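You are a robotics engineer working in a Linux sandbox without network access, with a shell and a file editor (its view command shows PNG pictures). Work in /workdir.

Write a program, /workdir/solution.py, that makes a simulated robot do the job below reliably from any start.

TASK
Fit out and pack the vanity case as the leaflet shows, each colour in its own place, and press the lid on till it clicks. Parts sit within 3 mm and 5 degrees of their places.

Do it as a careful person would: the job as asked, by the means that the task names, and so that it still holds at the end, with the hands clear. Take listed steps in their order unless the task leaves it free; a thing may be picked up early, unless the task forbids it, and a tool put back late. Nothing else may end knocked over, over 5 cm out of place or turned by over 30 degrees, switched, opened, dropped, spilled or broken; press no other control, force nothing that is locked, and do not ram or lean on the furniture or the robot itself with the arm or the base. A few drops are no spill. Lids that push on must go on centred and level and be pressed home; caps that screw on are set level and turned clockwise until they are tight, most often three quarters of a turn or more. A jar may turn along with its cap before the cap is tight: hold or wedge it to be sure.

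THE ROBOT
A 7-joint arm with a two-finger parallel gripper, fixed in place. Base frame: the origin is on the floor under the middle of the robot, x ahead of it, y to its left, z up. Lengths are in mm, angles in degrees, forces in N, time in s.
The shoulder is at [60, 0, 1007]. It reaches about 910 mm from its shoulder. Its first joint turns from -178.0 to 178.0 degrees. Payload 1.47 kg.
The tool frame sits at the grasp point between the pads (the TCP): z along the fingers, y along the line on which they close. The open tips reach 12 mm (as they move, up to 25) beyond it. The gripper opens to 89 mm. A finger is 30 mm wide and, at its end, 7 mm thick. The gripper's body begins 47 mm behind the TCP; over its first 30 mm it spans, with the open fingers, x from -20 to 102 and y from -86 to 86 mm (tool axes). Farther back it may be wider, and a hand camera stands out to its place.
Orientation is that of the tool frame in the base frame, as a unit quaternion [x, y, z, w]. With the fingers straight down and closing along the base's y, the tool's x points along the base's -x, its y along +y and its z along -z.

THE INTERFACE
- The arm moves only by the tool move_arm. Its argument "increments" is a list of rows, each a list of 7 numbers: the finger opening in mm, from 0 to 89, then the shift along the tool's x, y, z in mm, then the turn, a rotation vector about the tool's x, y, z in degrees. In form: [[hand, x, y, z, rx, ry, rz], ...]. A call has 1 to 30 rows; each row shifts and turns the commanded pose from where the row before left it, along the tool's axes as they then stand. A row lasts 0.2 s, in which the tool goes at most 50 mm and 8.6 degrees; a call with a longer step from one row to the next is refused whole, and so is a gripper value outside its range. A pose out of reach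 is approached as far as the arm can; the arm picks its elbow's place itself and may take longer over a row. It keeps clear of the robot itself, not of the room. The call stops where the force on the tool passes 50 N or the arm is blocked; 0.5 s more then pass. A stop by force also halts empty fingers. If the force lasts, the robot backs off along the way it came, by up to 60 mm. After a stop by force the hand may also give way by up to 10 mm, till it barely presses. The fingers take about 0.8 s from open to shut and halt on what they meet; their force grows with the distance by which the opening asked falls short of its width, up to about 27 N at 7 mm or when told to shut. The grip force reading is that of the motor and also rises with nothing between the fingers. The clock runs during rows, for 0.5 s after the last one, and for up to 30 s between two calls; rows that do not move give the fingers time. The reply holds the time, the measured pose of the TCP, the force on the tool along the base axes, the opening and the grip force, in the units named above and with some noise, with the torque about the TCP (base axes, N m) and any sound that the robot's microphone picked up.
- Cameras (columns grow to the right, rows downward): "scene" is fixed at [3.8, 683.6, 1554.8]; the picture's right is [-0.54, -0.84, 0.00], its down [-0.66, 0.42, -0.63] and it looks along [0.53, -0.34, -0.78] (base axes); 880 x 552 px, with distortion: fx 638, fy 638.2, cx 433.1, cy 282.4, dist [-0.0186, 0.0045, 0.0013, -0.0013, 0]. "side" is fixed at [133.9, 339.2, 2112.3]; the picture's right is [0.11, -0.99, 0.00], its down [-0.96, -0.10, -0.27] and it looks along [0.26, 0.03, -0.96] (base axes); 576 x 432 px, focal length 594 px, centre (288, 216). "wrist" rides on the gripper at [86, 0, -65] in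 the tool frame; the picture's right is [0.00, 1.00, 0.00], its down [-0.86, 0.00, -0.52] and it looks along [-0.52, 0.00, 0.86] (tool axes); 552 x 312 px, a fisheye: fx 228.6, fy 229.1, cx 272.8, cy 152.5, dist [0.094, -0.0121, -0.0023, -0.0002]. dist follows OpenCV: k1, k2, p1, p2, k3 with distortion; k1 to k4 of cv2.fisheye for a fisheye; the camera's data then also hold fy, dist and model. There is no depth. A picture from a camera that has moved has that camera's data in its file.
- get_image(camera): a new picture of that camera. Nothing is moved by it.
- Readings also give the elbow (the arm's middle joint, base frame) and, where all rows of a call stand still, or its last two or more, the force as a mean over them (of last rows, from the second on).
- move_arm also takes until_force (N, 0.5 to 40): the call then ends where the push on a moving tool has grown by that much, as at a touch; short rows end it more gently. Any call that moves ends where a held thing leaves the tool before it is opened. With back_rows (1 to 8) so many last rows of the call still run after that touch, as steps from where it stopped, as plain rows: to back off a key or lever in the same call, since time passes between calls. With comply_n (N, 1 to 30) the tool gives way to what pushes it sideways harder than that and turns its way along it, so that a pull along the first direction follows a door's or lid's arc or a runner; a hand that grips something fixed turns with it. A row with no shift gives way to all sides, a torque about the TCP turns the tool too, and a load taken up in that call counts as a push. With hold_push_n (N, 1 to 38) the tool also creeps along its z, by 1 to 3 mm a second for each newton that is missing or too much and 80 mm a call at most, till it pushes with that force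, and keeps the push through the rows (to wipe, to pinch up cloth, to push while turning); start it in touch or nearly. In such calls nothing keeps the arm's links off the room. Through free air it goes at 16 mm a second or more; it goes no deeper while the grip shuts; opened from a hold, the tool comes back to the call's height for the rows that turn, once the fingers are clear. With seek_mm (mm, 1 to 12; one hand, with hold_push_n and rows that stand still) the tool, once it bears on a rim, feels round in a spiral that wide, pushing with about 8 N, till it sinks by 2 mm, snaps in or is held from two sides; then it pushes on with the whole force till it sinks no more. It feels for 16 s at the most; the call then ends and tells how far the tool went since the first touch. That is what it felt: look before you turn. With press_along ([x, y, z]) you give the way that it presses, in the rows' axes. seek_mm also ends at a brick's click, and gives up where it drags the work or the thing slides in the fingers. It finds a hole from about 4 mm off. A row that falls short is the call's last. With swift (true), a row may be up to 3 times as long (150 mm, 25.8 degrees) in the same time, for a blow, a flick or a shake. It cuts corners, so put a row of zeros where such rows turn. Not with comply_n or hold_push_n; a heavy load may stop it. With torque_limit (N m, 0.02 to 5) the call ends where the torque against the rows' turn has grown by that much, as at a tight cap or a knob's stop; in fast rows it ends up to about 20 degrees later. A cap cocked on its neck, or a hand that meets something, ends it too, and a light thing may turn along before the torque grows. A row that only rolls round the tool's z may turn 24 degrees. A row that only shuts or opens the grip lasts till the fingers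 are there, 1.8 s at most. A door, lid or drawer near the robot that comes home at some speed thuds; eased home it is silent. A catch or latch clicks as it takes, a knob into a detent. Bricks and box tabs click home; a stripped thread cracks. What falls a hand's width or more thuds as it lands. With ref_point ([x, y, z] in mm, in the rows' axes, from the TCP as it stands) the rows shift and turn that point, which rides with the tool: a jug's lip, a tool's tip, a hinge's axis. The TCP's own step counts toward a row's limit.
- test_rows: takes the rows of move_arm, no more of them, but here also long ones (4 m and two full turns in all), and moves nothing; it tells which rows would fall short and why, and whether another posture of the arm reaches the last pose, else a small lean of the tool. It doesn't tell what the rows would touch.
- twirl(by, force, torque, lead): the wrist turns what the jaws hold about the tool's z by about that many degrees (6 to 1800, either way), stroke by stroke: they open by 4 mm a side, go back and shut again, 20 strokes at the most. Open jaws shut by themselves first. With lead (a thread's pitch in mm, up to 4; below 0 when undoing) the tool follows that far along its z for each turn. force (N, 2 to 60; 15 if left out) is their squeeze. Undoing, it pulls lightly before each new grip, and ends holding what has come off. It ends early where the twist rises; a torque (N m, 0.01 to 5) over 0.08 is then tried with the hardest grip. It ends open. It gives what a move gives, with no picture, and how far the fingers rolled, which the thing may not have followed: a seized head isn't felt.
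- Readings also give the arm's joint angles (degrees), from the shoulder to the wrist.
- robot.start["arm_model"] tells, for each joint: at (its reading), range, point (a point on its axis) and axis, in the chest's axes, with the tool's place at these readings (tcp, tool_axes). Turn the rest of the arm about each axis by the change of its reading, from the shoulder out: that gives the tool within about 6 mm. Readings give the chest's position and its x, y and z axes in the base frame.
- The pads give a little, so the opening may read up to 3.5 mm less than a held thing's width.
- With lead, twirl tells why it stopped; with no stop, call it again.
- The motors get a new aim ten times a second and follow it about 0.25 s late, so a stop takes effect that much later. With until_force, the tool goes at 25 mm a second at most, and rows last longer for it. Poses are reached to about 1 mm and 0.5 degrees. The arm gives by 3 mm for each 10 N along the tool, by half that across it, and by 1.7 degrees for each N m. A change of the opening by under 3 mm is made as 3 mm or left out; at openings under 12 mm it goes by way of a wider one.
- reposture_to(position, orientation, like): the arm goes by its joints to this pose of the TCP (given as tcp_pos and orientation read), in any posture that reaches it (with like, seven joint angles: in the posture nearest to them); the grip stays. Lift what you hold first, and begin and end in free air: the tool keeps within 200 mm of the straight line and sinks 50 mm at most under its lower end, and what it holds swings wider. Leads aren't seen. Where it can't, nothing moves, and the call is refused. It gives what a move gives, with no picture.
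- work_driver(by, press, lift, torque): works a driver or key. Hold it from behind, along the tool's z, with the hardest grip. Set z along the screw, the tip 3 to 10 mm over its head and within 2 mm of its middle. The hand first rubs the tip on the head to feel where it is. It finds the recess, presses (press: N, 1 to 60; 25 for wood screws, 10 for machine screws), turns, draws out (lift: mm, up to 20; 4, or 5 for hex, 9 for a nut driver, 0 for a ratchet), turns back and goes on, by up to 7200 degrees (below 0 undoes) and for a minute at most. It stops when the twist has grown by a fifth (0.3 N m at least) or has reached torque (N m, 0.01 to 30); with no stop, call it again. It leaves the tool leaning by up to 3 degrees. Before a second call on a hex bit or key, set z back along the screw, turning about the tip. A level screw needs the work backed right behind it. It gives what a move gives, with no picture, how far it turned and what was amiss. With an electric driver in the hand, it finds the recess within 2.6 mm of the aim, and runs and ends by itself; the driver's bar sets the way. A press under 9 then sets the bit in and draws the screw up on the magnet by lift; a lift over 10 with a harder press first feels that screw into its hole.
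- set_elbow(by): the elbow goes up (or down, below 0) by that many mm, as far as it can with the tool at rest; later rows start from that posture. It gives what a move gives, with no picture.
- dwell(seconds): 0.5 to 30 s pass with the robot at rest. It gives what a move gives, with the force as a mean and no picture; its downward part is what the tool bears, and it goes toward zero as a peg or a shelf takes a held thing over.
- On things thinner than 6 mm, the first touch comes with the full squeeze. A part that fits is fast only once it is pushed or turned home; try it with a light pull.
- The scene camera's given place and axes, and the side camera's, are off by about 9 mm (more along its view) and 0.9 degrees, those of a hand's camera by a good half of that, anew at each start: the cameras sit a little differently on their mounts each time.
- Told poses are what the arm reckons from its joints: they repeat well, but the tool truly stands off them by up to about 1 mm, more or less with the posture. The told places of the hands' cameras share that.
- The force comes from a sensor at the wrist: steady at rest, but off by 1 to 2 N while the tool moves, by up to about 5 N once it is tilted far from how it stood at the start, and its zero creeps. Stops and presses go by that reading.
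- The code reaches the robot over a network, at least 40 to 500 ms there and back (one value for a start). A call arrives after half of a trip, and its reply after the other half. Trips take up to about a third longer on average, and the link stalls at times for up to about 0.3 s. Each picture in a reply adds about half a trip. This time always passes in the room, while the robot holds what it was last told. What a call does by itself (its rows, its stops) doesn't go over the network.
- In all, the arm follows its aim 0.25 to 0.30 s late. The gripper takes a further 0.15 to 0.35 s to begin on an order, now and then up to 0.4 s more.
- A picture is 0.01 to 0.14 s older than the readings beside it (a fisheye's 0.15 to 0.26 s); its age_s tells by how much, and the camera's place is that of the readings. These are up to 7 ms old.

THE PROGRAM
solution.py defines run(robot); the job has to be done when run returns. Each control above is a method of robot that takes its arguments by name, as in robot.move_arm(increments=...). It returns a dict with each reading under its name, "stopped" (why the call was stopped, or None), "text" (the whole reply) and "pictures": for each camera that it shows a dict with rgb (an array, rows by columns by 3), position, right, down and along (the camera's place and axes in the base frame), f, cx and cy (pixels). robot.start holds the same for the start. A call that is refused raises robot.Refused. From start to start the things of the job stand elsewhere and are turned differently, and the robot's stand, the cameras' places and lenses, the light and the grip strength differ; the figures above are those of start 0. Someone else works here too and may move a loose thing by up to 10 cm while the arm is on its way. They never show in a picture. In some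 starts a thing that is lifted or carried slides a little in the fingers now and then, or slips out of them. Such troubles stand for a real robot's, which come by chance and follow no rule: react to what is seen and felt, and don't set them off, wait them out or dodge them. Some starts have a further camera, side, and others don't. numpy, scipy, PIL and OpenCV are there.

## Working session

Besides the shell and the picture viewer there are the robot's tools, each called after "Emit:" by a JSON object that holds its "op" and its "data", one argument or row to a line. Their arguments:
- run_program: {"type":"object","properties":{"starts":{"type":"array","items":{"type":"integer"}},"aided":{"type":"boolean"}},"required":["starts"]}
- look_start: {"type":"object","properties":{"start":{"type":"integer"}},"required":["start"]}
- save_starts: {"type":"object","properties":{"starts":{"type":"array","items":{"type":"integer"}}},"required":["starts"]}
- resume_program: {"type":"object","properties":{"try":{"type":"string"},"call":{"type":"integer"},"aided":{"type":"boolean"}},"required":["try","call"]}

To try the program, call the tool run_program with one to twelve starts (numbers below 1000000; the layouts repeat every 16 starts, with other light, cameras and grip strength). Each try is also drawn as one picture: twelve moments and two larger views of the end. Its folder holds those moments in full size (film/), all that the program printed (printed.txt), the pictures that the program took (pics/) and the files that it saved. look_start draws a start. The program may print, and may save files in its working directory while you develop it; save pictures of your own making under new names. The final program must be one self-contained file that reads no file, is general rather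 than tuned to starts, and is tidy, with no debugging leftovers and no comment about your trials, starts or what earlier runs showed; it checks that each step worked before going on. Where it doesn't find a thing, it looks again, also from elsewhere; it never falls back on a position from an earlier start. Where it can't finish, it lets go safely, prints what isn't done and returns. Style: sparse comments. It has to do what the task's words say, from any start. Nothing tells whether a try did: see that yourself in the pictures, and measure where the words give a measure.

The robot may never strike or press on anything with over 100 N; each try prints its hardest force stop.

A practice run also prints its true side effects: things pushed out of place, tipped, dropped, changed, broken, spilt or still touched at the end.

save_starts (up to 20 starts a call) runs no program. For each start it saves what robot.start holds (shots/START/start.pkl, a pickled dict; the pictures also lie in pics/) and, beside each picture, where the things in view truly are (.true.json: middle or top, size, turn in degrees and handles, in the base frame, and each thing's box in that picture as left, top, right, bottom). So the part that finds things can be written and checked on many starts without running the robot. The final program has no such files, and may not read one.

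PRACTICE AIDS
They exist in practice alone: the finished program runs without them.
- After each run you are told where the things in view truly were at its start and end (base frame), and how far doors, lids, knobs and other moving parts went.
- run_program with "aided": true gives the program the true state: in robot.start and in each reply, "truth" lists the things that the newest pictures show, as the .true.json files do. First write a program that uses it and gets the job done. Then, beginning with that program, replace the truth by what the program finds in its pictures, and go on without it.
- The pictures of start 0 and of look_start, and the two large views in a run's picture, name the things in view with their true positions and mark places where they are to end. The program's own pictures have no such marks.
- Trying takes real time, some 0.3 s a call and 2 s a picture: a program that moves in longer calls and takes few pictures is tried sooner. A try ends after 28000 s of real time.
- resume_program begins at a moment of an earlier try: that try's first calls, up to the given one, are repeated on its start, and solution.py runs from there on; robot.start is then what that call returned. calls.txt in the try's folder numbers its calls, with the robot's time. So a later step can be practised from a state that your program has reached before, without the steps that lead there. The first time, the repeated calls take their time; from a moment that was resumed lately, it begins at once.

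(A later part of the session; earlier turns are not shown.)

View /workdir/v/sc1.png

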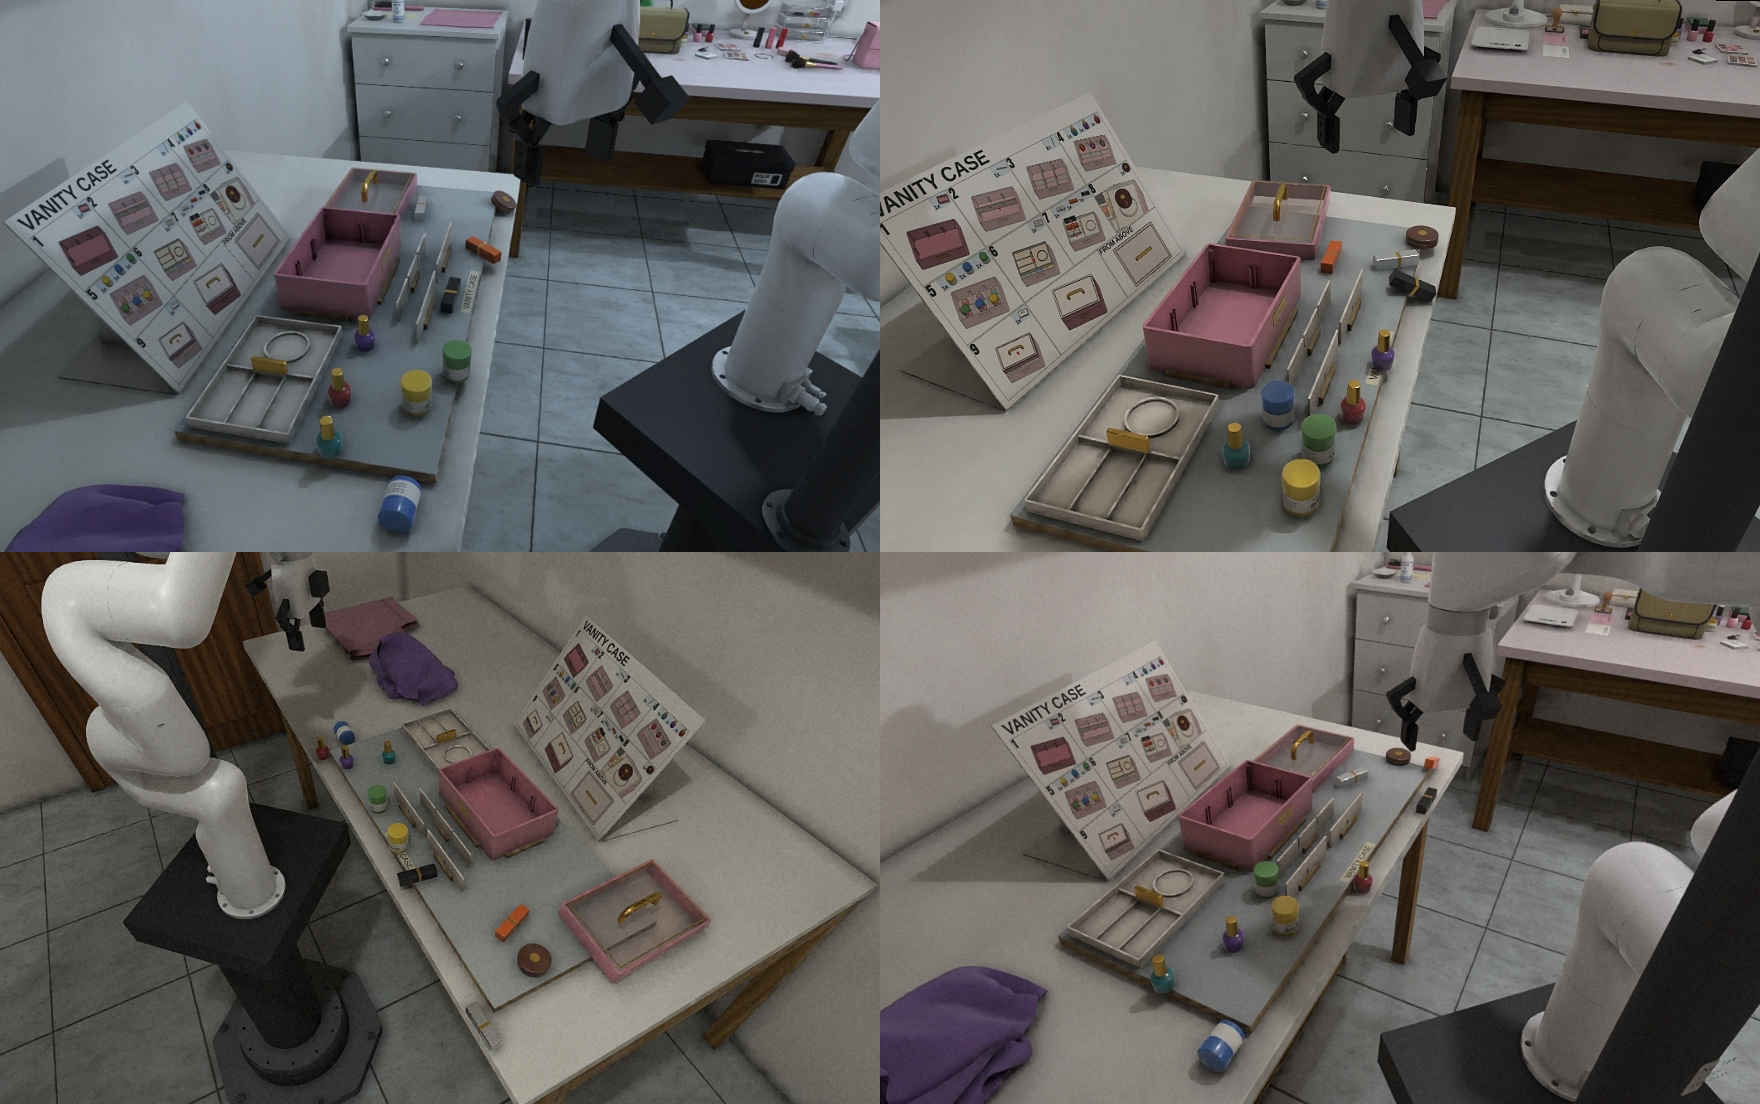

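View /workdir/v/sc2.png

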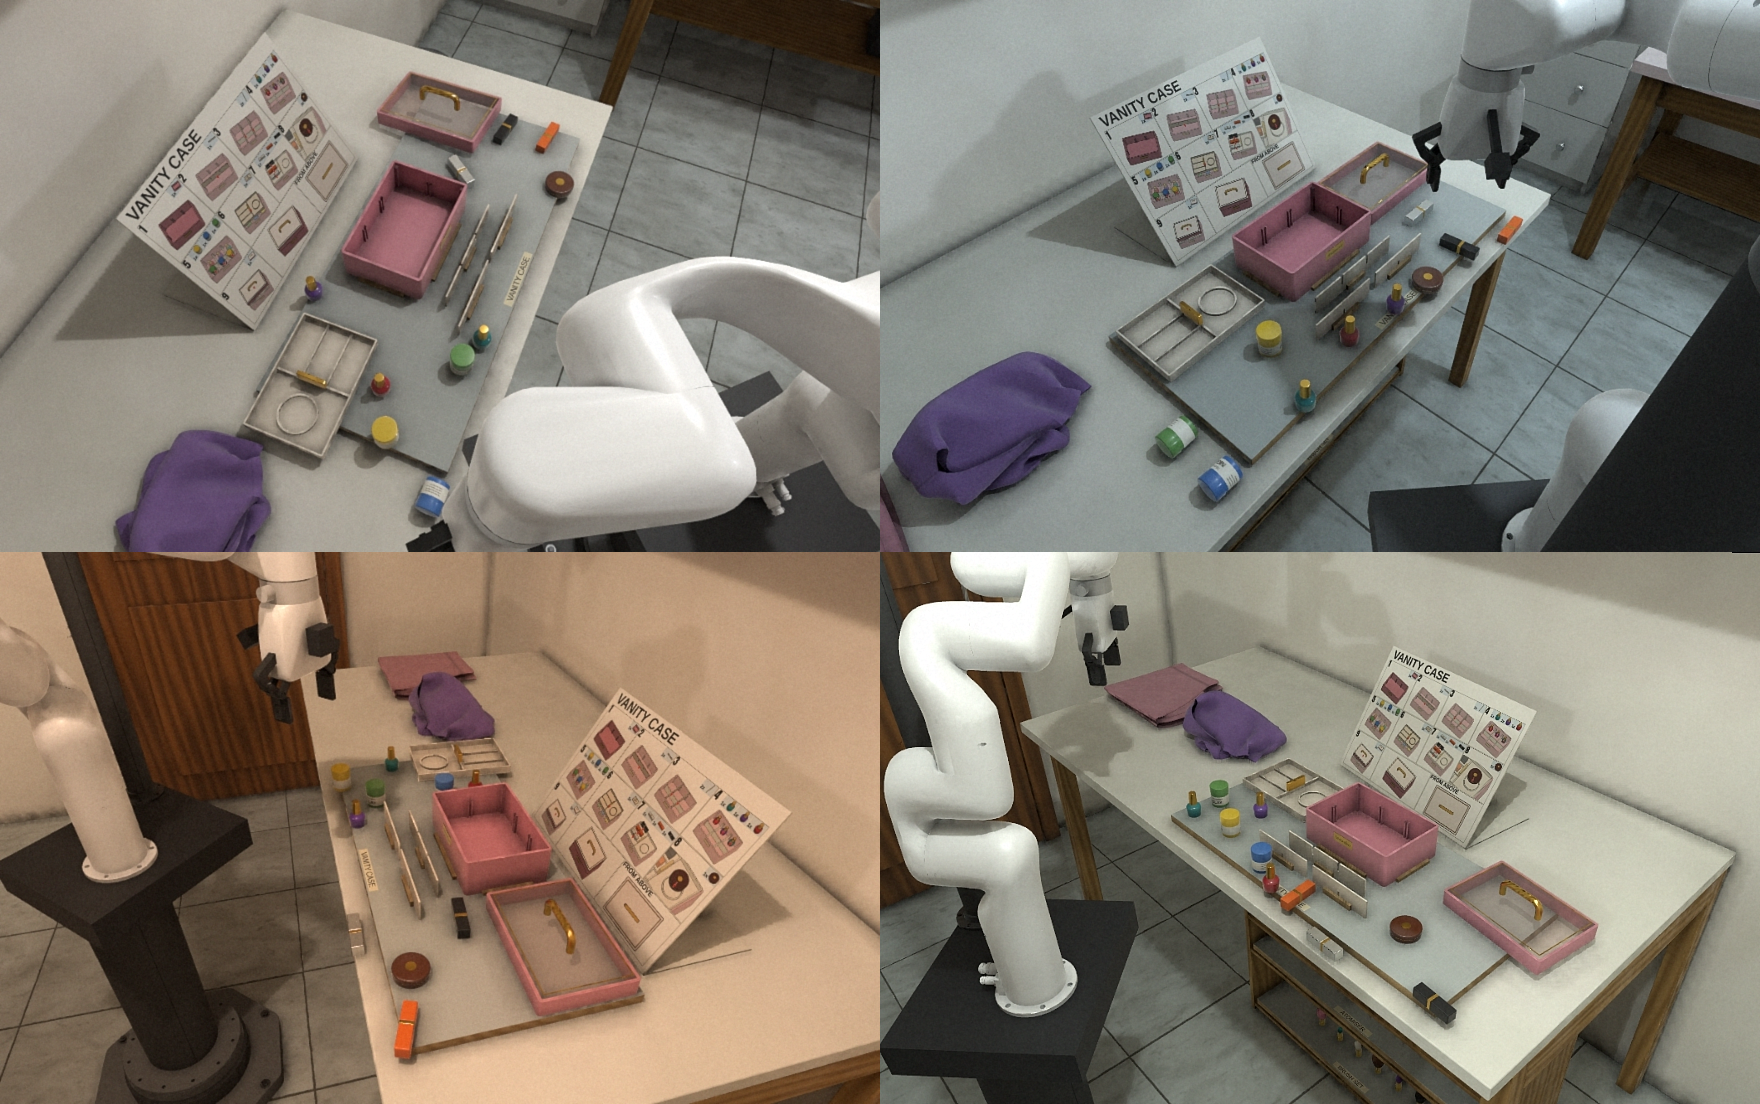

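View /workdir/v/sc3.png

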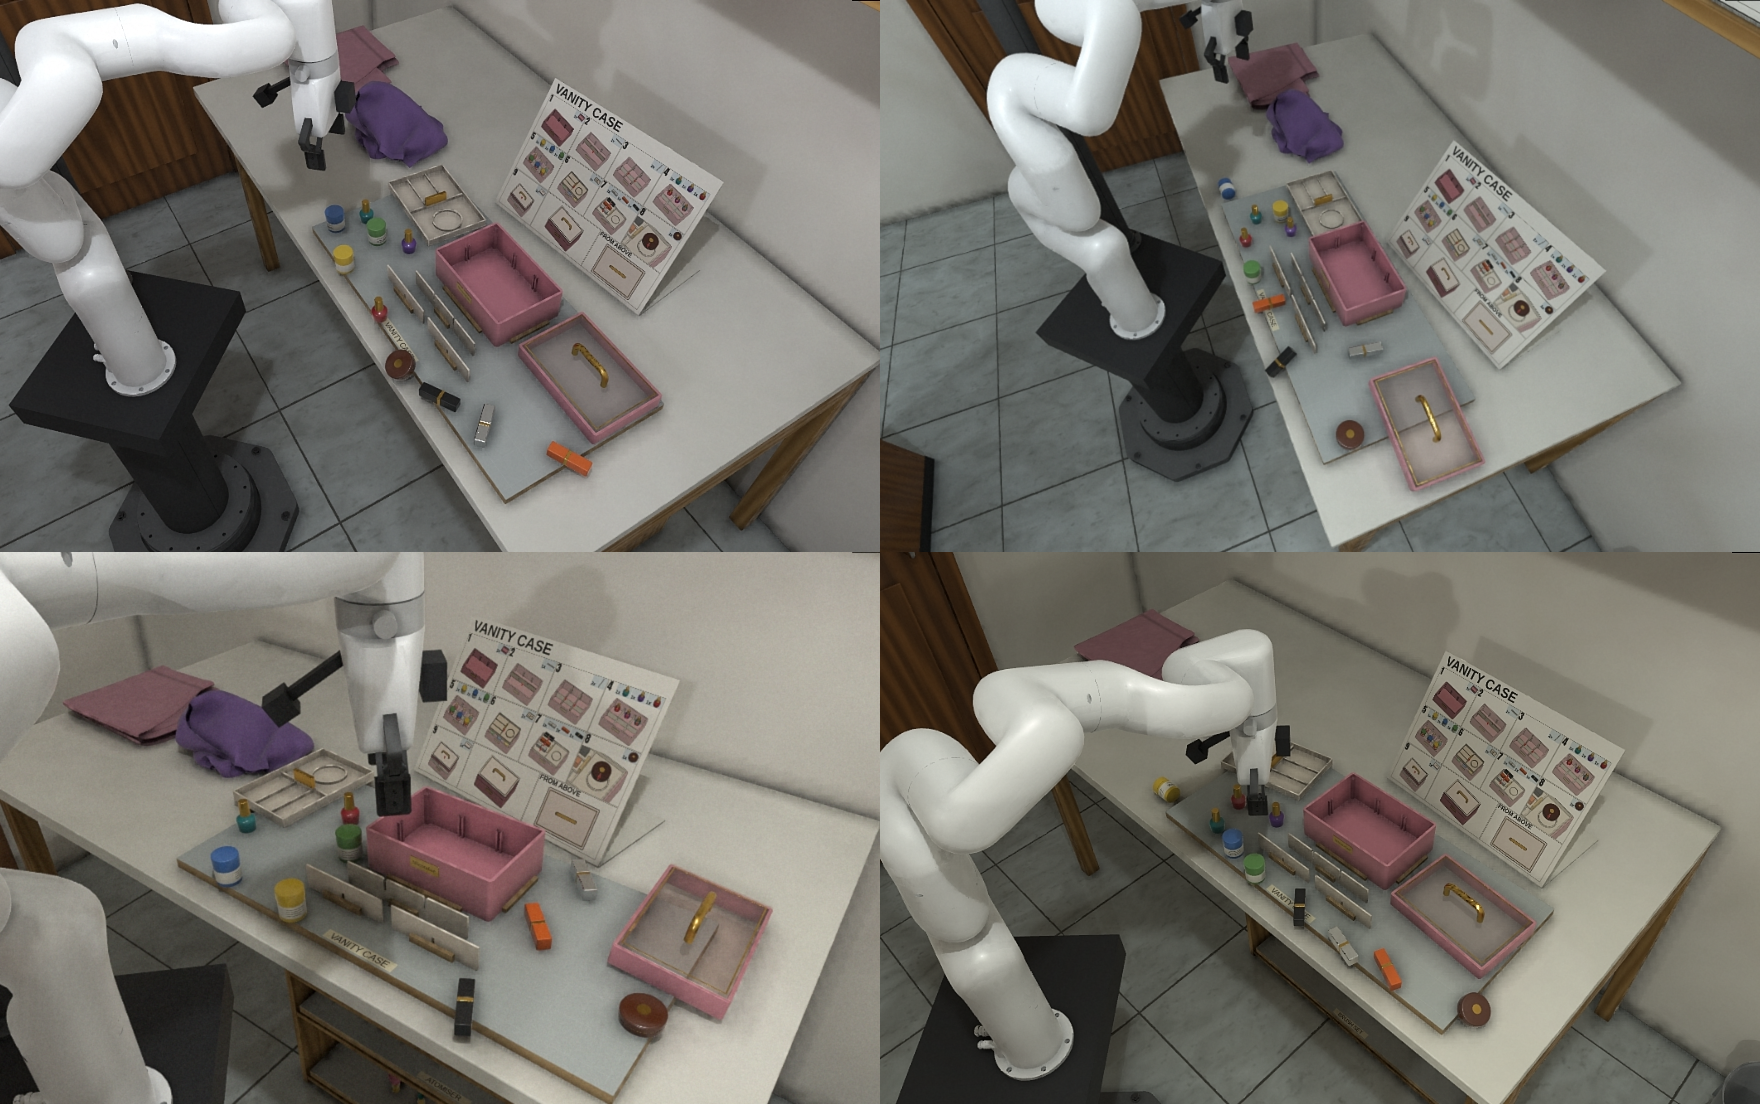

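```bash
cd /workdir; grep -h -o '{"name": "vanity case"[^}]*}' shots/*/pics/*.true.json | head -3; grep -h -o '"name": "[^"]*"' shots/*/pics/*.true.json | sort | uniq -c; grep -e "^[0-9]" -e "lift-out" -e "case lid" v/all.txt | cut -c1-100 | awk '/^[0-9]/{printf "\n%s:", $1; next}{printf "%s", $0}' | tr -s ' '
```

```text
{"name": "vanity case", "centre": [528.0, 245.0, 793.0], "size": [220.0, 150.0, 70.0], "yaw": -45.0, "tilt": 0, "foot_top_z": [758.0, 828.0], "box": [263, 243, 421, 389]}
{"name": "vanity case", "centre": [528.0, 245.0, 793.0], "size": [220.0, 150.0, 70.0], "yaw": -45.0, "tilt": 0, "foot_top_z": [758.0, 828.0], "box": [222, 196, 315, 264]}
{"name": "vanity case", "centre": [528.0, 245.0, 793.0], "size": [220.0, 150.0, 70.0], "yaw": -45.0, "tilt": 0, "foot_top_z": [758.0, 828.0], "box": [265, 88, 399, 219]}
     48 "name": "black square lipstick"
     48 "name": "blue travel pot"
     48 "name": "bronzer compact"
     48 "name": "green travel pot"
     48 "name": "lift-out tray"
     48 "name": "long divider"
     48 "name": "orange square lipstick"
     48 "name": "purple mini polish bottle"
      6 "name": "purple pyjama shorts"
     48 "name": "red mini polish bottle"
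     96 "name": "short divider"
     48 "name": "silver square lipstick"
     48 "name": "teal mini polish bottle"
     48 "name": "vanity case lid"
     24 "name": "vanity case work board"
      3 "name": "vanity case"
     48 "name": "yellow travel pot"

0: lift-out tray [-252 145] 775.0 0.0 vanity case lid [251 145] 793.0 0.0 
1: lift-out tray [-252 146] 775.0 0.0 vanity case lid [252 145] 793.0 0.0 
2: lift-out tray [-251 145] 775.0 0.0 vanity case lid [252 145] 793.0 0.0 
3: lift-out tray [-252 146] 775.0 0.0 vanity case lid [252 146] 793.0 0.0 
4: lift-out tray [-252 146] 775.0 0.0 vanity case lid [252 145] 793.0 0.0 
5: lift-out tray [-252 144] 775.0 0.0 vanity case lid [310 141] 793.0 8.0 
6: lift-out tray [-252 145] 775.0 0.0 vanity case lid [344 193] 789.0 -88.0 TILT 6 [740.0, 837.0] 
7: lift-out tray [-252 145] 775.0 0.0 vanity case lid [252 144] 793.0 0.0 
8: lift-out tray [-319 146] 775.0 -179.0 vanity case lid [311 184] 790.0 87.0 TILT 7 [740.0, 840.0] 
9: lift-out tray [-252 145] 775.0 0.0 vanity case lid [252 144] 793.0 0.0 
10: lift-out tray [-328 163] 775.0 -93.0 vanity case lid [252 144] 793.0 0.0 
11: lift-out tray [-252 146] 775.0 0.0 vanity case lid [327 152] 793.0 173.0 
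12: lift-out tray [-279 151] 775.0 -5.0 vanity case lid [252 146] 793.0 0.0 
13: lift-out tray [-252 146] 775.0 0.0 vanity case lid [372 103] 792.0 178.0 TILT 9 [740.0, 845.0] 
14: lift-out tray [-346 155] 775.0 85.0 vanity case lid [349 174] 789.0 92.0 TILT 7 [740.0, 837.0] 
15: lift-out tray [-297 151] 775.0 -168.0 vanity case lid [250 93] 793.0 -5.0 
```

```bash
cd /workdir; cat > crop.py <<'E'
import cv2,sys
f,x0,y0,x1,y1,s,o=sys.argv[1:8]
i=cv2.imread(f)[int(y0):int(y1),int(x0):int(x1)]
i=cv2.resize(i,None,fx=float(s),fy=float(s),interpolation=cv2.INTER_CUBIC)
if len(sys.argv)>8: i=cv2.convertScaleAbs(i,alpha=float(sys.argv[8]))
cv2.imwrite(o,i)
E
python3 crop.py shots/5/pics/000_scene.png 0 80 330 420 4 v/a.png 1.5; python3 crop.py shots/14/pics/000_scene.png 400 50 700 330 4 v/b.png 1.4
```

```text
(no output)
```

View /workdir/v/a.png

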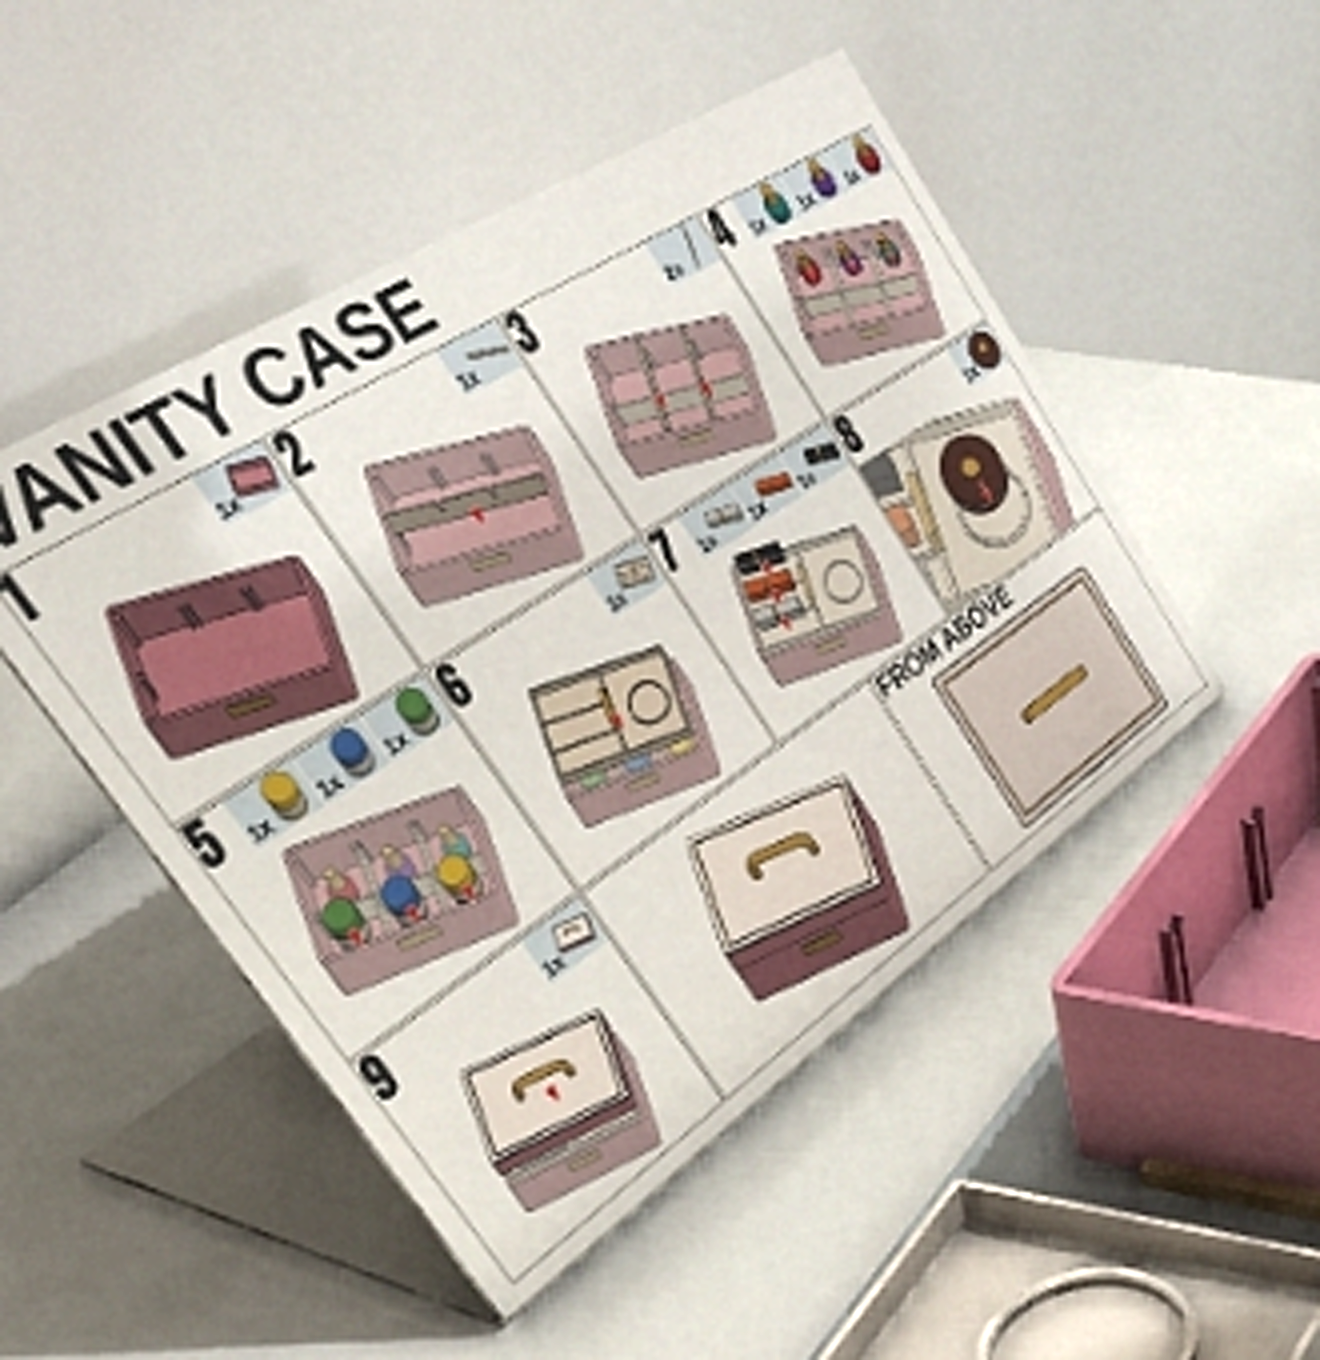

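Emit:
{"op": "look_start", "data": {
  "start": 5
}}

```text
clock: 0.0
tcp_pos: [370.1, 129.4, 1093.1]
orientation: [0.001, 1.0, -0.001, 0.0]
contact_force: [0.0, 0.0, 0.0]
moment: [0.0, 0.0, 0.0]
grip_width: 88.8
grip_force: 0.1
joint angles: [67.6, -34.1, -31.7, 121.4, -17.2, 88.6, -139.0]
elbow: [37.1, -128.1, 1275.0]
chest position: [0.0, -0.0, 1006.9]
chest axes: [[1.0, -0.0002, 0.0], [0.0002, 1.0, 0.0], [0.0, 0.0, 1.0]]
pictures: runs/002_start5/pics/000_scene.png, runs/002_start5/pics/000_wrist.png, runs/002_start5/pics/000_side.png
```

View /workdir/runs/002_start5/pics/000_scene.png

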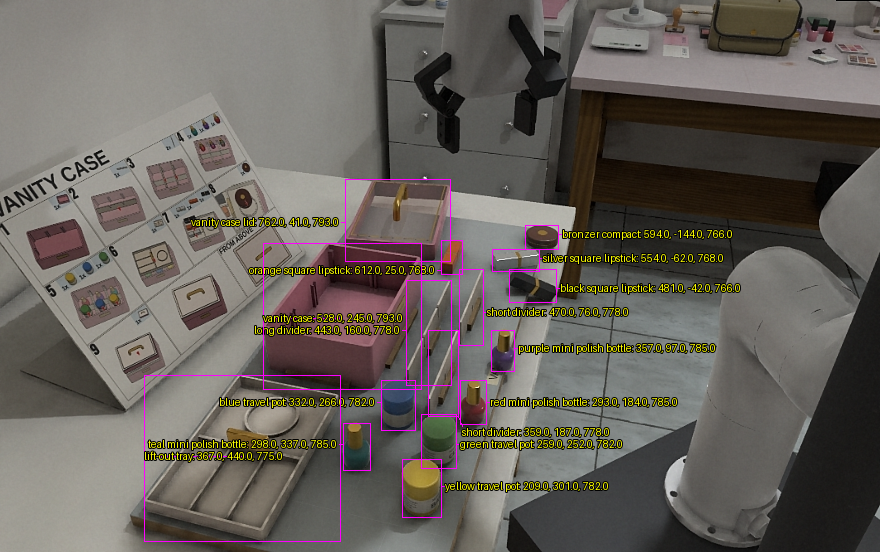

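```bash
cd /workdir; cat > leaf.py <<'E'
import cv2, numpy as np
ref=cv2.imread('shots/0/pics/000_scene.png')
src=np.float32([[0,243],[204,61],[313,210],[175,394]])
W,H=480,340
Hm=cv2.getPerspectiveTransform(src,np.float32([[0,0],[W,0],[W,H],[0,H]]))
r=cv2.warpPerspective(ref,Hm,(W,H),flags=cv2.INTER_CUBIC)
sift=cv2.SIFT_create()
k0,d0=sift.detectAndCompute(r,None)
out=[]
for i in range(16):
    best=None
    for cam in ('scene','side'):
        im=cv2.imread(f'shots/{i}/pics/000_{cam}.png'); im=cv2.resize(im,None,fx=2,fy=2,interpolation=cv2.INTER_CUBIC)
        k,d=sift.detectAndCompute(im,None)
        m=[a for a,b in cv2.BFMatcher().knnMatch(d0,d,k=2) if a.distance<0.8*b.distance]
        if len(m)<6: continue
        h,inl=cv2.findHomography(np.float32([k[a.trainIdx].pt for a in m]),np.float32([k0[a.queryIdx].pt for a in m]),cv2.RANSAC,4)
        if h is not None and (best is None or inl.sum()>best[0]*1.5): best=(inl.sum(),cv2.warpPerspective(im,h,(W,H)))
    o=best[1]; o=np.clip(o*(220/np.percentile(o.reshape(-1,3),80,axis=0)),0,255).astype(np.uint8)
    out.append(o[30:240])
cv2.imwrite('v/a.png',np.vstack([np.hstack(out[i*4:i*4+4]) for i in range(4)]))
E
python3 leaf.py
```

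```text
(no output)
```

View /workdir/v/a.png

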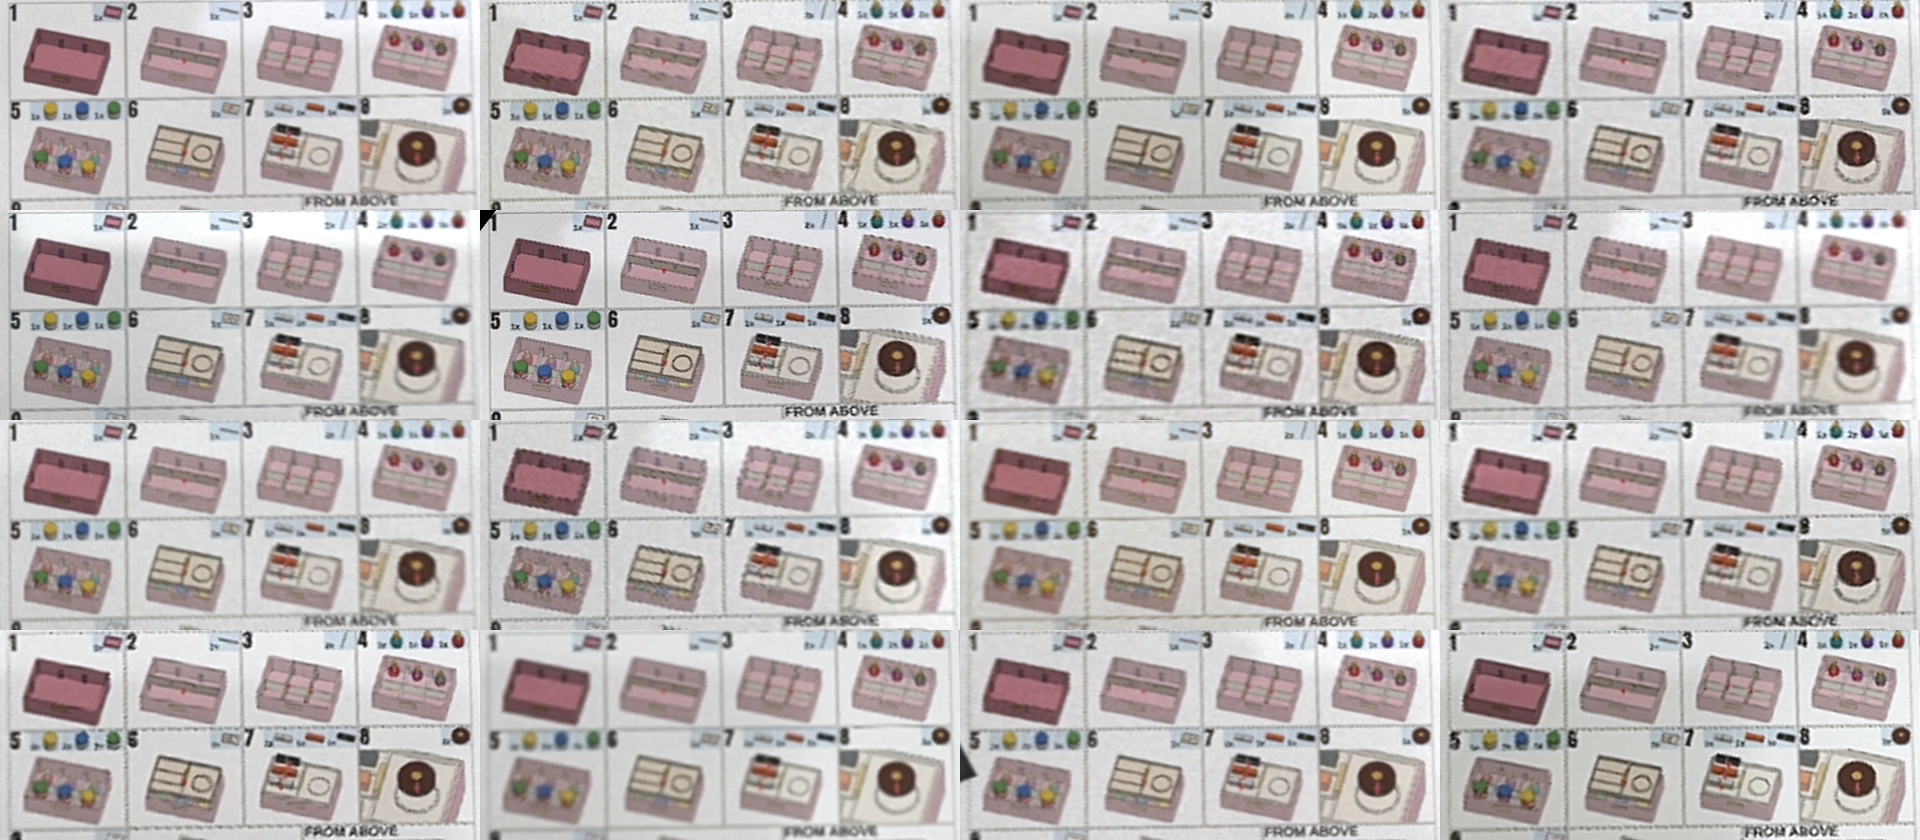

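```bash
cd /workdir; pip list 2>/dev/null | head -40; which gcc g++ cc; cat > solution.py <<'E'
import numpy as np, time, pickle
from scipy.spatial.transform import Rotation as Rot
def down(yaw, pitch=0):
    a=np.radians(yaw)
    x=np.array([np.cos(a),np.sin(a),0]); z=np.array([0,0,-1.0])
    return np.column_stack([x,np.cross(z,x),z])@Rot.from_euler('y',pitch,degrees=True).as_matrix()
def run(robot):
    r=robot.start
    print([a for a in dir(robot) if not a.startswith('_')])
    print(r['truth'][:1] if isinstance(r['truth'],list) else r['truth'])
    ld=[t for t in r['truth'] if t['name']=='long divider'][0]
    a=np.radians(ld['yaw']); U=np.array([np.cos(a),np.sin(a),0]); V=np.array([-np.sin(a),np.cos(a),0])
    O=np.array(ld['centre'])+120*V; O[2]=758
    st={'r':r}
    def go(p,R,g=89):
        r=st['r']; p0=np.array(r['tcp_pos']); R0=Rot.from_quat(r['orientation']).as_matrix()
        rv=Rot.from_matrix(R0.T@R).as_rotvec(degrees=True)
        n=int(max(np.linalg.norm(p-p0)/40,np.linalg.norm(rv)/8))+1
        rows=[];Rc=R0
        for i in range(n):
            rows.append([g,*(Rc.T@(p-p0)/n),*(rv/n)]); Rc=Rc@Rot.from_rotvec(rv/n,degrees=True).as_matrix()
        rows=[[float(x) for x in w] for w in rows]
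        if not st.get('t'):
            st['t']=1; print('TEST',robot.test_rows(increments=rows))
        t=time.time()
        r=robot.move_arm(increments=rows); st['r']=r
        print('go',p.round(1),n,'->',r['tcp_pos'],r['joint angles'],r['clock'],r['stopped'],list(r['pictures']),round(time.time()-t,1))
        return r
    def look(u,v,z,yaw,pitch=0,g=89):
        r=go(O+u*U+v*V+[0,0,z],down(ld['yaw']+yaw,pitch),g)
        t=time.time()
        q=robot.get_image(camera='wrist'); print('  img',q.get('tcp_pos'),q.get('clock'),round(time.time()-t,1))
        return r,q
    r,q=look(0,-40,250,-90)
    print(r['text']); print(q['text']); print(list(q))
    look(0,0,120,-90)
    look(0,0,90,-90)
    look(0,0,120,-180)
    look(0,-120,90,-180)
    look(0,-120,90,-90)
    look(0,-140,70,-90)
    look(-250,25,150,-90)
    look(-250,25,70,-90)
    look(-250,25,90,-180)
    look(-250,-140,100,-90)
    look(0,-140,150,-90)
    look(250,-140,80,-90)
    look(250,25,150,-90)
    look(250,25,100,-90)
    look(250,25,100,-180)
    look(0,0,200,-90,0,0)
    look(0,40,200,-90,-25,40)
E
```

```text
which: no gcc in (/usr/local/sbin:/usr/local/bin:/usr/sbin:/usr/bin:/sbin:/bin)
which: no g++ in (/usr/local/sbin:/usr/local/bin:/usr/sbin:/usr/bin:/sbin:/bin)
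which: no cc in (/usr/local/sbin:/usr/local/bin:/usr/sbin:/usr/bin:/sbin:/bin)
```

Emit:
{"op": "run_program", "data": {
  "starts": [0],
  "aided": true
}}

```text
start 0: the program ran to its end; ended at 33 s after 37 calls; force stops 0; side effects: none; picture: runs/003_start0/film.png
truly, at the start (base frame, mm): long divider middle [549.0, 336.0, 778.0], turned -45.0 degrees; short divider middle [465.0, 363.0, 778.0], turned -45.0 degrees; short divider middle [576.0, 253.0, 778.0], turned -45.0 degrees; red mini polish bottle middle [344.0, 457.0, 785.0], turned -35.0 degrees; purple mini polish bottle middle [301.0, 584.0, 785.0], turned 46.0 degrees; teal mini polish bottle middle [366.0, 559.0, 785.0], turned 15.0 degrees; green travel pot middle [465.0, 283.0, 782.0], turned -152.0 degrees; blue travel pot middle [235.0, 503.0, 782.0], turned 58.0 degrees; yellow travel pot middle [402.0, 337.0, 782.0], turned 87.0 degrees; lift-out tray middle [473.0, 617.0, 775.0], turned -45.0 degrees; black square lipstick middle [648.0, 131.0, 768.0], turned -47.0 degrees; orange square lipstick middle [688.0, 210.0, 768.0], turned 3.0 degrees; silver square lipstick middle [582.0, 109.0, 750.0], turned -61.0 degrees; bronzer compact middle [742.0, 56.0, 766.0], turned 39.0 degrees; vanity case lid middle [829.0, 261.0, 793.0], turned -45.0 degrees
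truly, at the end (base frame, mm): long divider middle [549.0, 336.0, 778.0], turned -45.0 degrees; short divider middle [465.0, 363.0, 778.0], turned -45.0 degrees; short divider middle [576.0, 253.0, 778.0], turned -45.0 degrees; red mini polish bottle middle [344.0, 457.0, 785.0], turned -35.0 degrees; purple mini polish bottle middle [301.0, 584.0, 785.0], turned 46.0 degrees; teal mini polish bottle middle [366.0, 559.0, 785.0], turned 15.0 degrees; green travel pot middle [465.0, 283.0, 782.0], turned -152.0 degrees; blue travel pot middle [235.0, 503.0, 782.0], turned 58.0 degrees; yellow travel pot middle [402.0, 337.0, 782.0], turned 87.0 degrees; lift-out tray middle [473.0, 617.0, 775.0], turned -45.0 degrees; black square lipstick middle [648.0, 131.0, 768.0], turned -47.0 degrees; orange square lipstick middle [688.0, 210.0, 768.0], turned 3.0 degrees; silver square lipstick middle [582.0, 109.0, 750.0], turned -61.0 degrees; bronzer compact middle [742.0, 56.0, 766.0], turned 39.0 degrees; vanity case lid middle [829.0, 261.0, 793.0], turned -45.0 degrees; vanity case middle [634.0, 421.0, 793.0], turned -45.0 degrees
126.1]
joints allow a turn about the tool's z of: [350.0, 0.0]
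chest position: [-0.3, 0.2, 1007.1]
chest axes: [[1.0, -0.0002, 0.0002], [0.0002, 1.0, -0.0002], [-0.0002, 0.0002, 1.0]]
taken
['stopped', 'text', 'taken', 'truth', 'pictures']
go [633.9 420.9 878. ] 4 -> [634.5, 419.3, 877.4] [21.7, 74.7, 70.5, 29.1, -65.8, 94.2, -175.9] 5.3 None [] 2.5
  img None None 1.7
go [633.9 420.9 848. ] 1 -> [633.7, 420.7, 848.4] [18.0, 75.7, 70.1, 36.2, -65.8, 90.2, -173.2] 6.3 None [] 0.6
  img None None 0.7
go [633.9 420.9 878. ] 12 -> [634.1, 420.6, 878.4] [23.8, 73.1, 60.6, 27.2, -56.3, 92.5, -87.6] 9.4 None [] 4.4
  img None None 2.7
go [549. 336. 848.] 4 -> [548.6, 336.9, 848.6] [-16.6, 61.8, 76.3, 91.5, -61.8, 76.9, -66.8] 11.0 None [] 2.8
  img None None 3.0
go [549. 336. 848.] 12 -> [549.7, 335.3, 848.1] [-17.6, 69.4, 83.4, 89.9, -69.1, 84.0, -155.3] 14.1 None [] 4.5
  img None None 1.7
go [534.9 321.9 828. ] 1 -> [533.7, 323.3, 827.7] [-21.5, 69.6, 82.8, 96.6, -70.3, 81.0, -152.5] 14.9 None [] 2.3
  img None None 1.6
go [474.8 615.3 908. ] 8 -> [484.3, 567.8, 894.6] [43.9, 75.0, 70.3, 19.8, -66.5, 97.7, -162.4] 17.2 None [] 5.7
  img None None 2.7
go [474.8 615.3 828. ] 3 -> [482.9, 571.7, 887.0] [43.7, 75.4, 69.3, 21.0, -65.8, 96.5, -161.8] 18.2 None [] 2.1
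  img None None 1.7
go [474.8 615.3 848. ] 12 -> [481.3, 576.3, 881.5] [44.2, 75.6, 67.1, 21.0, -63.9, 95.2, -150.1] 19.4 None [] 3.5
  img None None 1.5
go [358.1 498.6 858. ] 4 -> [358.2, 497.3, 857.3] [4.9, 61.9, 79.4, 94.5, -62.4, 78.4, -131.0] 21.2 None [] 2.2
  img None None 1.6
go [534.9 321.9 908. ] 7 -> [534.7, 323.4, 908.1] [-21.2, 60.6, 85.5, 92.3, -60.4, 84.8, -156.6] 23.2 None [] 3.1
  img None None 2.0
go [711.6 145.1 838. ] 7 -> [671.9, 183.2, 853.2] [-25.8, 85.3, 98.9, 74.9, -88.0, 99.9, -175.2] 25.3 None [] 1.3
  img None None 0.9
go [828.3 261.8 908. ] 5 -> [672.7, 184.0, 854.2] [-25.6, 85.2, 98.9, 74.5, -87.8, 99.9, -175.1] 26.2 None [] 0.5
  img None None 0.7
go [828.3 261.8 858. ] 5 -> [674.1, 184.2, 854.2] [-25.3, 85.1, 98.8, 74.0, -87.9, 99.8, -175.3] 27.0 None [] 1.4
  img None None 1.7
go [828.3 261.8 858. ] 12 -> [742.3, 217.9, 856.0] [5.8, 82.1, 93.9, 23.4, -90.4, 98.7, -154.8] 29.1 None [] 3.4
  img None None 2.9
go [633.9 420.9 958. ] 7 -> [668.0, 352.0, 923.9] [20.5, 75.9, 95.0, 19.1, -90.0, 104.8, -171.3] 31.0 None [] 7.6
  img None None 2.0
go [662.1 449.1 958. ] 4 -> [660.9, 449.9, 959.0] [-1.2, 79.4, 99.3, 64.3, -92.5, 79.4, -160.6] 32.7 None [] 5.7
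  img None None 1.8
```

```bash
cd /workdir; head -60 runs/003_start0/printed.txt | cut -c1-700; ls runs/003_start0 runs/003_start0/pics | head -30; cat runs/003_start0/calls.txt | head -8 | cut -c1-300; cat runs/003_start0/pics/*wrist.json | head -c 600
```

```text
['Refused', 'start']
[{'name': 'long divider', 'centre': [549.0, 336.0, 778.0], 'size': [209.0, 3.0, 40.0], 'yaw': -45.0, 'tilt': 0, 'foot_top_z': [758.0, 798.0]}]
TEST {'stopped': None, 'text': 'every row is in reach', 'every row is in reach': '', 'truth': [{'name': 'long divider', 'centre': [549.0, 336.0, 778.0], 'size': [209.0, 3.0, 40.0], 'yaw': -45.0, 'tilt': 0, 'foot_top_z': [758.0, 798.0]}, {'name': 'short divider', 'centre': [465.0, 363.0, 778.0], 'size': [139.0, 3.0, 40.0], 'yaw': -45.0, 'tilt': 0, 'foot_top_z': [758.0, 798.0]}, {'name': 'short divider', 'centre': [576.0, 253.0, 778.0], 'size': [139.0, 3.0, 40.0], 'yaw': -45.0, 'tilt': 0, 'foot_top_z': [758.0, 798.0]}, {'name': 'red mini polish bottle', 'centre': [344.0, 457.0, 785.0], 'size': [32.0, 32.0, 54.0], 'yaw': -35.0, 'tilt': 0, 'foot_top_z': [758.0, 812.0]}, {'name': 'purple mini pol
go [ 605.6  392.6 1008. ] 9 -> [604.8, 393.7, 1008.2] [20.3, 63.7, 76.3, 28.5, -65.4, 106.8, -175.9] 3.7 None [] 7.3
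  img None None 2.1
clock: 3.7
tcp_pos: [604.8, 393.7, 1008.2]
orientation: [-0.383, 0.924, 0.0, 0.0]
contact_force: [-0.5, 2.2, -0.3]
moment: [-0.27, -0.02, 0.0]
grip_width: 88.8
grip_force: 0.1
joint angles: [20.3, 63.7, 76.3, 28.5, -65.4, 106.8, -175.9]
elbow: [294.1, 140.9, 1126.1]
joints allow a turn about the tool's z of: [350.0, 0.0]
chest position: [-0.3, 0.2, 1007.1]
chest axes: [[1.0, -0.0002, 0.0002], [0.0002, 1.0, -0.0002], [-0.0002, 0.0002, 1.0]]
taken
['stopped', 'text', 'taken', 'truth', 'pictures']
go [633.9 420.9 878. ] 4 -> [634.5, 419.3, 877.4] [21.7, 74.7, 70.5, 29.1, -65.8, 94.2, -175.9] 5.3 None [] 2.5
  img None None 1.7
go [633.9 420.9 848. ] 1 -> [633.7, 420.7, 848.4] [18.0, 75.7, 70.1, 36.2, -65.8, 90.2, -173.2] 6.3 None [] 0.6
  img None None 0.7
go [633.9 420.9 878. ] 12 -> [634.1, 420.6, 878.4] [23.8, 73.1, 60.6, 27.2, -56.3, 92.5, -87.6] 9.4 None [] 4.4
  img None None 2.7
go [549. 336. 848.] 4 -> [548.6, 336.9, 848.6] [-16.6, 61.8, 76.3, 91.5, -61.8, 76.9, -66.8] 11.0 None [] 2.8
  img None None 3.0
go [549. 336. 848.] 12 -> [549.7, 335.3, 848.1] [-17.6, 69.4, 83.4, 89.9, -69.1, 84.0, -155.3] 14.1 None [] 4.5
  img None None 1.7
go [534.9 321.9 828. ] 1 -> [533.7, 323.3, 827.7] [-21.5, 69.6, 82.8, 96.6, -70.3, 81.0, -152.5] 14.9 None [] 2.3
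  img None None 1.6
go [474.8 615.3 908. ] 8 -> [484.3, 567.8, 894.6] [43.9, 75.0, 70.3, 19.8, -66.5, 97.7, -162.4] 17.2 None [] 5.7
  img None None 2.7
go [474.8 615.3 828. ] 3 -> [482.9, 571.7, 887.0] [43.7, 75.4, 69.3, 21.0, -65.8, 96.5, -161.8] 18.2 None [] 2.1
  img None None 1.7
go [474.8 615.3 848. ] 12 -> [481.3, 576.3, 881.5] [44.2, 75.6, 67.1, 21.0, -63.9, 95.2, -150.1] 19.4 None [] 3.5
  img None None 1.5
go [358.1 498.6 858. ] 4 -> [358.2, 497.3, 857.3] [4.9, 61.9, 79.4, 94.5, -62.4, 78.4, -131.0] 21.2 None [] 2.2
  img None None 1.6
go [534.9 321.9 908. ] 7 -> [534.7, 323.4, 908.1] [-21.2, 60.6, 85.5, 92.3, -60.4, 84.8, -156.6] 23.2 None [] 3.1
  img None None 2.0
go [711.6 145.1 838. ] 7 -> [671.9, 183.2, 853.2] [-25.8, 85.3, 98.9, 74.9, -88.0, 99.9, -175.2] 25.3 None [] 1.3
  img None None 0.9
go [828.3 261.8 908. ] 5 -> [672.7, 184.0, 854.2] [-25.6, 85.2, 98.9, 74.5, -87.8, 99.9, -175.1] 26.2 None [] 0.5
  img None None 0.7
go [828.3 261.8 858. ] 5 -> [674.1, 184.2, 854.2] [-25.3, 85.1, 98.8, 74.0, -87.9, 99.8, -175.3] 27.0 None [] 1.4
  img None None 1.7
go [828.3 261.8 858. ] 12 -> [742.3, 217.9, 856.0] [5.8, 82.1, 93.9, 23.4, -90.4, 98.7, -154.8] 29.1 None [] 3.4
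  img None None 2.9
go [633.9 420.9 958. ] 7 -> [668.0, 352.0, 923.9] [20.5, 75.9, 95.0, 19.1, -90.0, 104.8, -171.3] 31.0 None [] 7.6
  img None None 2.0
go [662.1 449.1 958. ] 4 -> [660.9, 449.9, 959.0] [-1.2, 79.4, 99.3, 64.3, -92.5, 79.4, -160.6] 32.7 None [] 5.7
  img None None 1.8
runs/003_start0:
calls.txt
film
film.png
pics
printed.txt
solution.py

runs/003_start0/pics:
000_scene.json
000_scene.png
000_side.json
000_side.png
000_wrist.json
000_wrist.png
003_wrist.json
003_wrist.png
006_wrist.json
006_wrist.png
008_wrist.json
008_wrist.png
010_wrist.json
010_wrist.png
013_wrist.json
013_wrist.png
015_wrist.json
015_wrist.png
017_wrist.json
017_wrist.png
020_wrist.json
1 0.1 s test_rows
2 3.7 s move_arm
3 3.8 s get_image
4 5.3 s move_arm
5 5.4 s get_image
6 6.3 s move_arm
7 6.4 s get_image
8 9.4 s move_arm
{"position": [325.2, 102.0, 1138.3], "right": [0.0018, 1.0, -0.0026], "down": [0.8559, -0.0003, 0.5172], "along": [0.5172, -0.0033, -0.8559], "f": 228.6, "cx": 272.8, "cy": 152.5, "fy": 229.1, "dist": [0.094, -0.0121, -0.0023, -0.0002], "model": "fisheye", "age_s": 0.231}{"position": [544.7, 331.3, 1072.6], "right": [-0.7082, 0.7061, -0.0024], "down": [0.6042, 0.6078, 0.5152], "along": [0.3652, 0.3634, -0.8571], "f": 228.6, "cx": 272.8, "cy": 152.5, "fy": 229.1, "dist": [0.094, -0.0121, -0.0023, -0.0002], "model": "fisheye", "age_s": 0.236}{"position": [573.6, 358.0, 942.2], "right": [-0.7071,
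```

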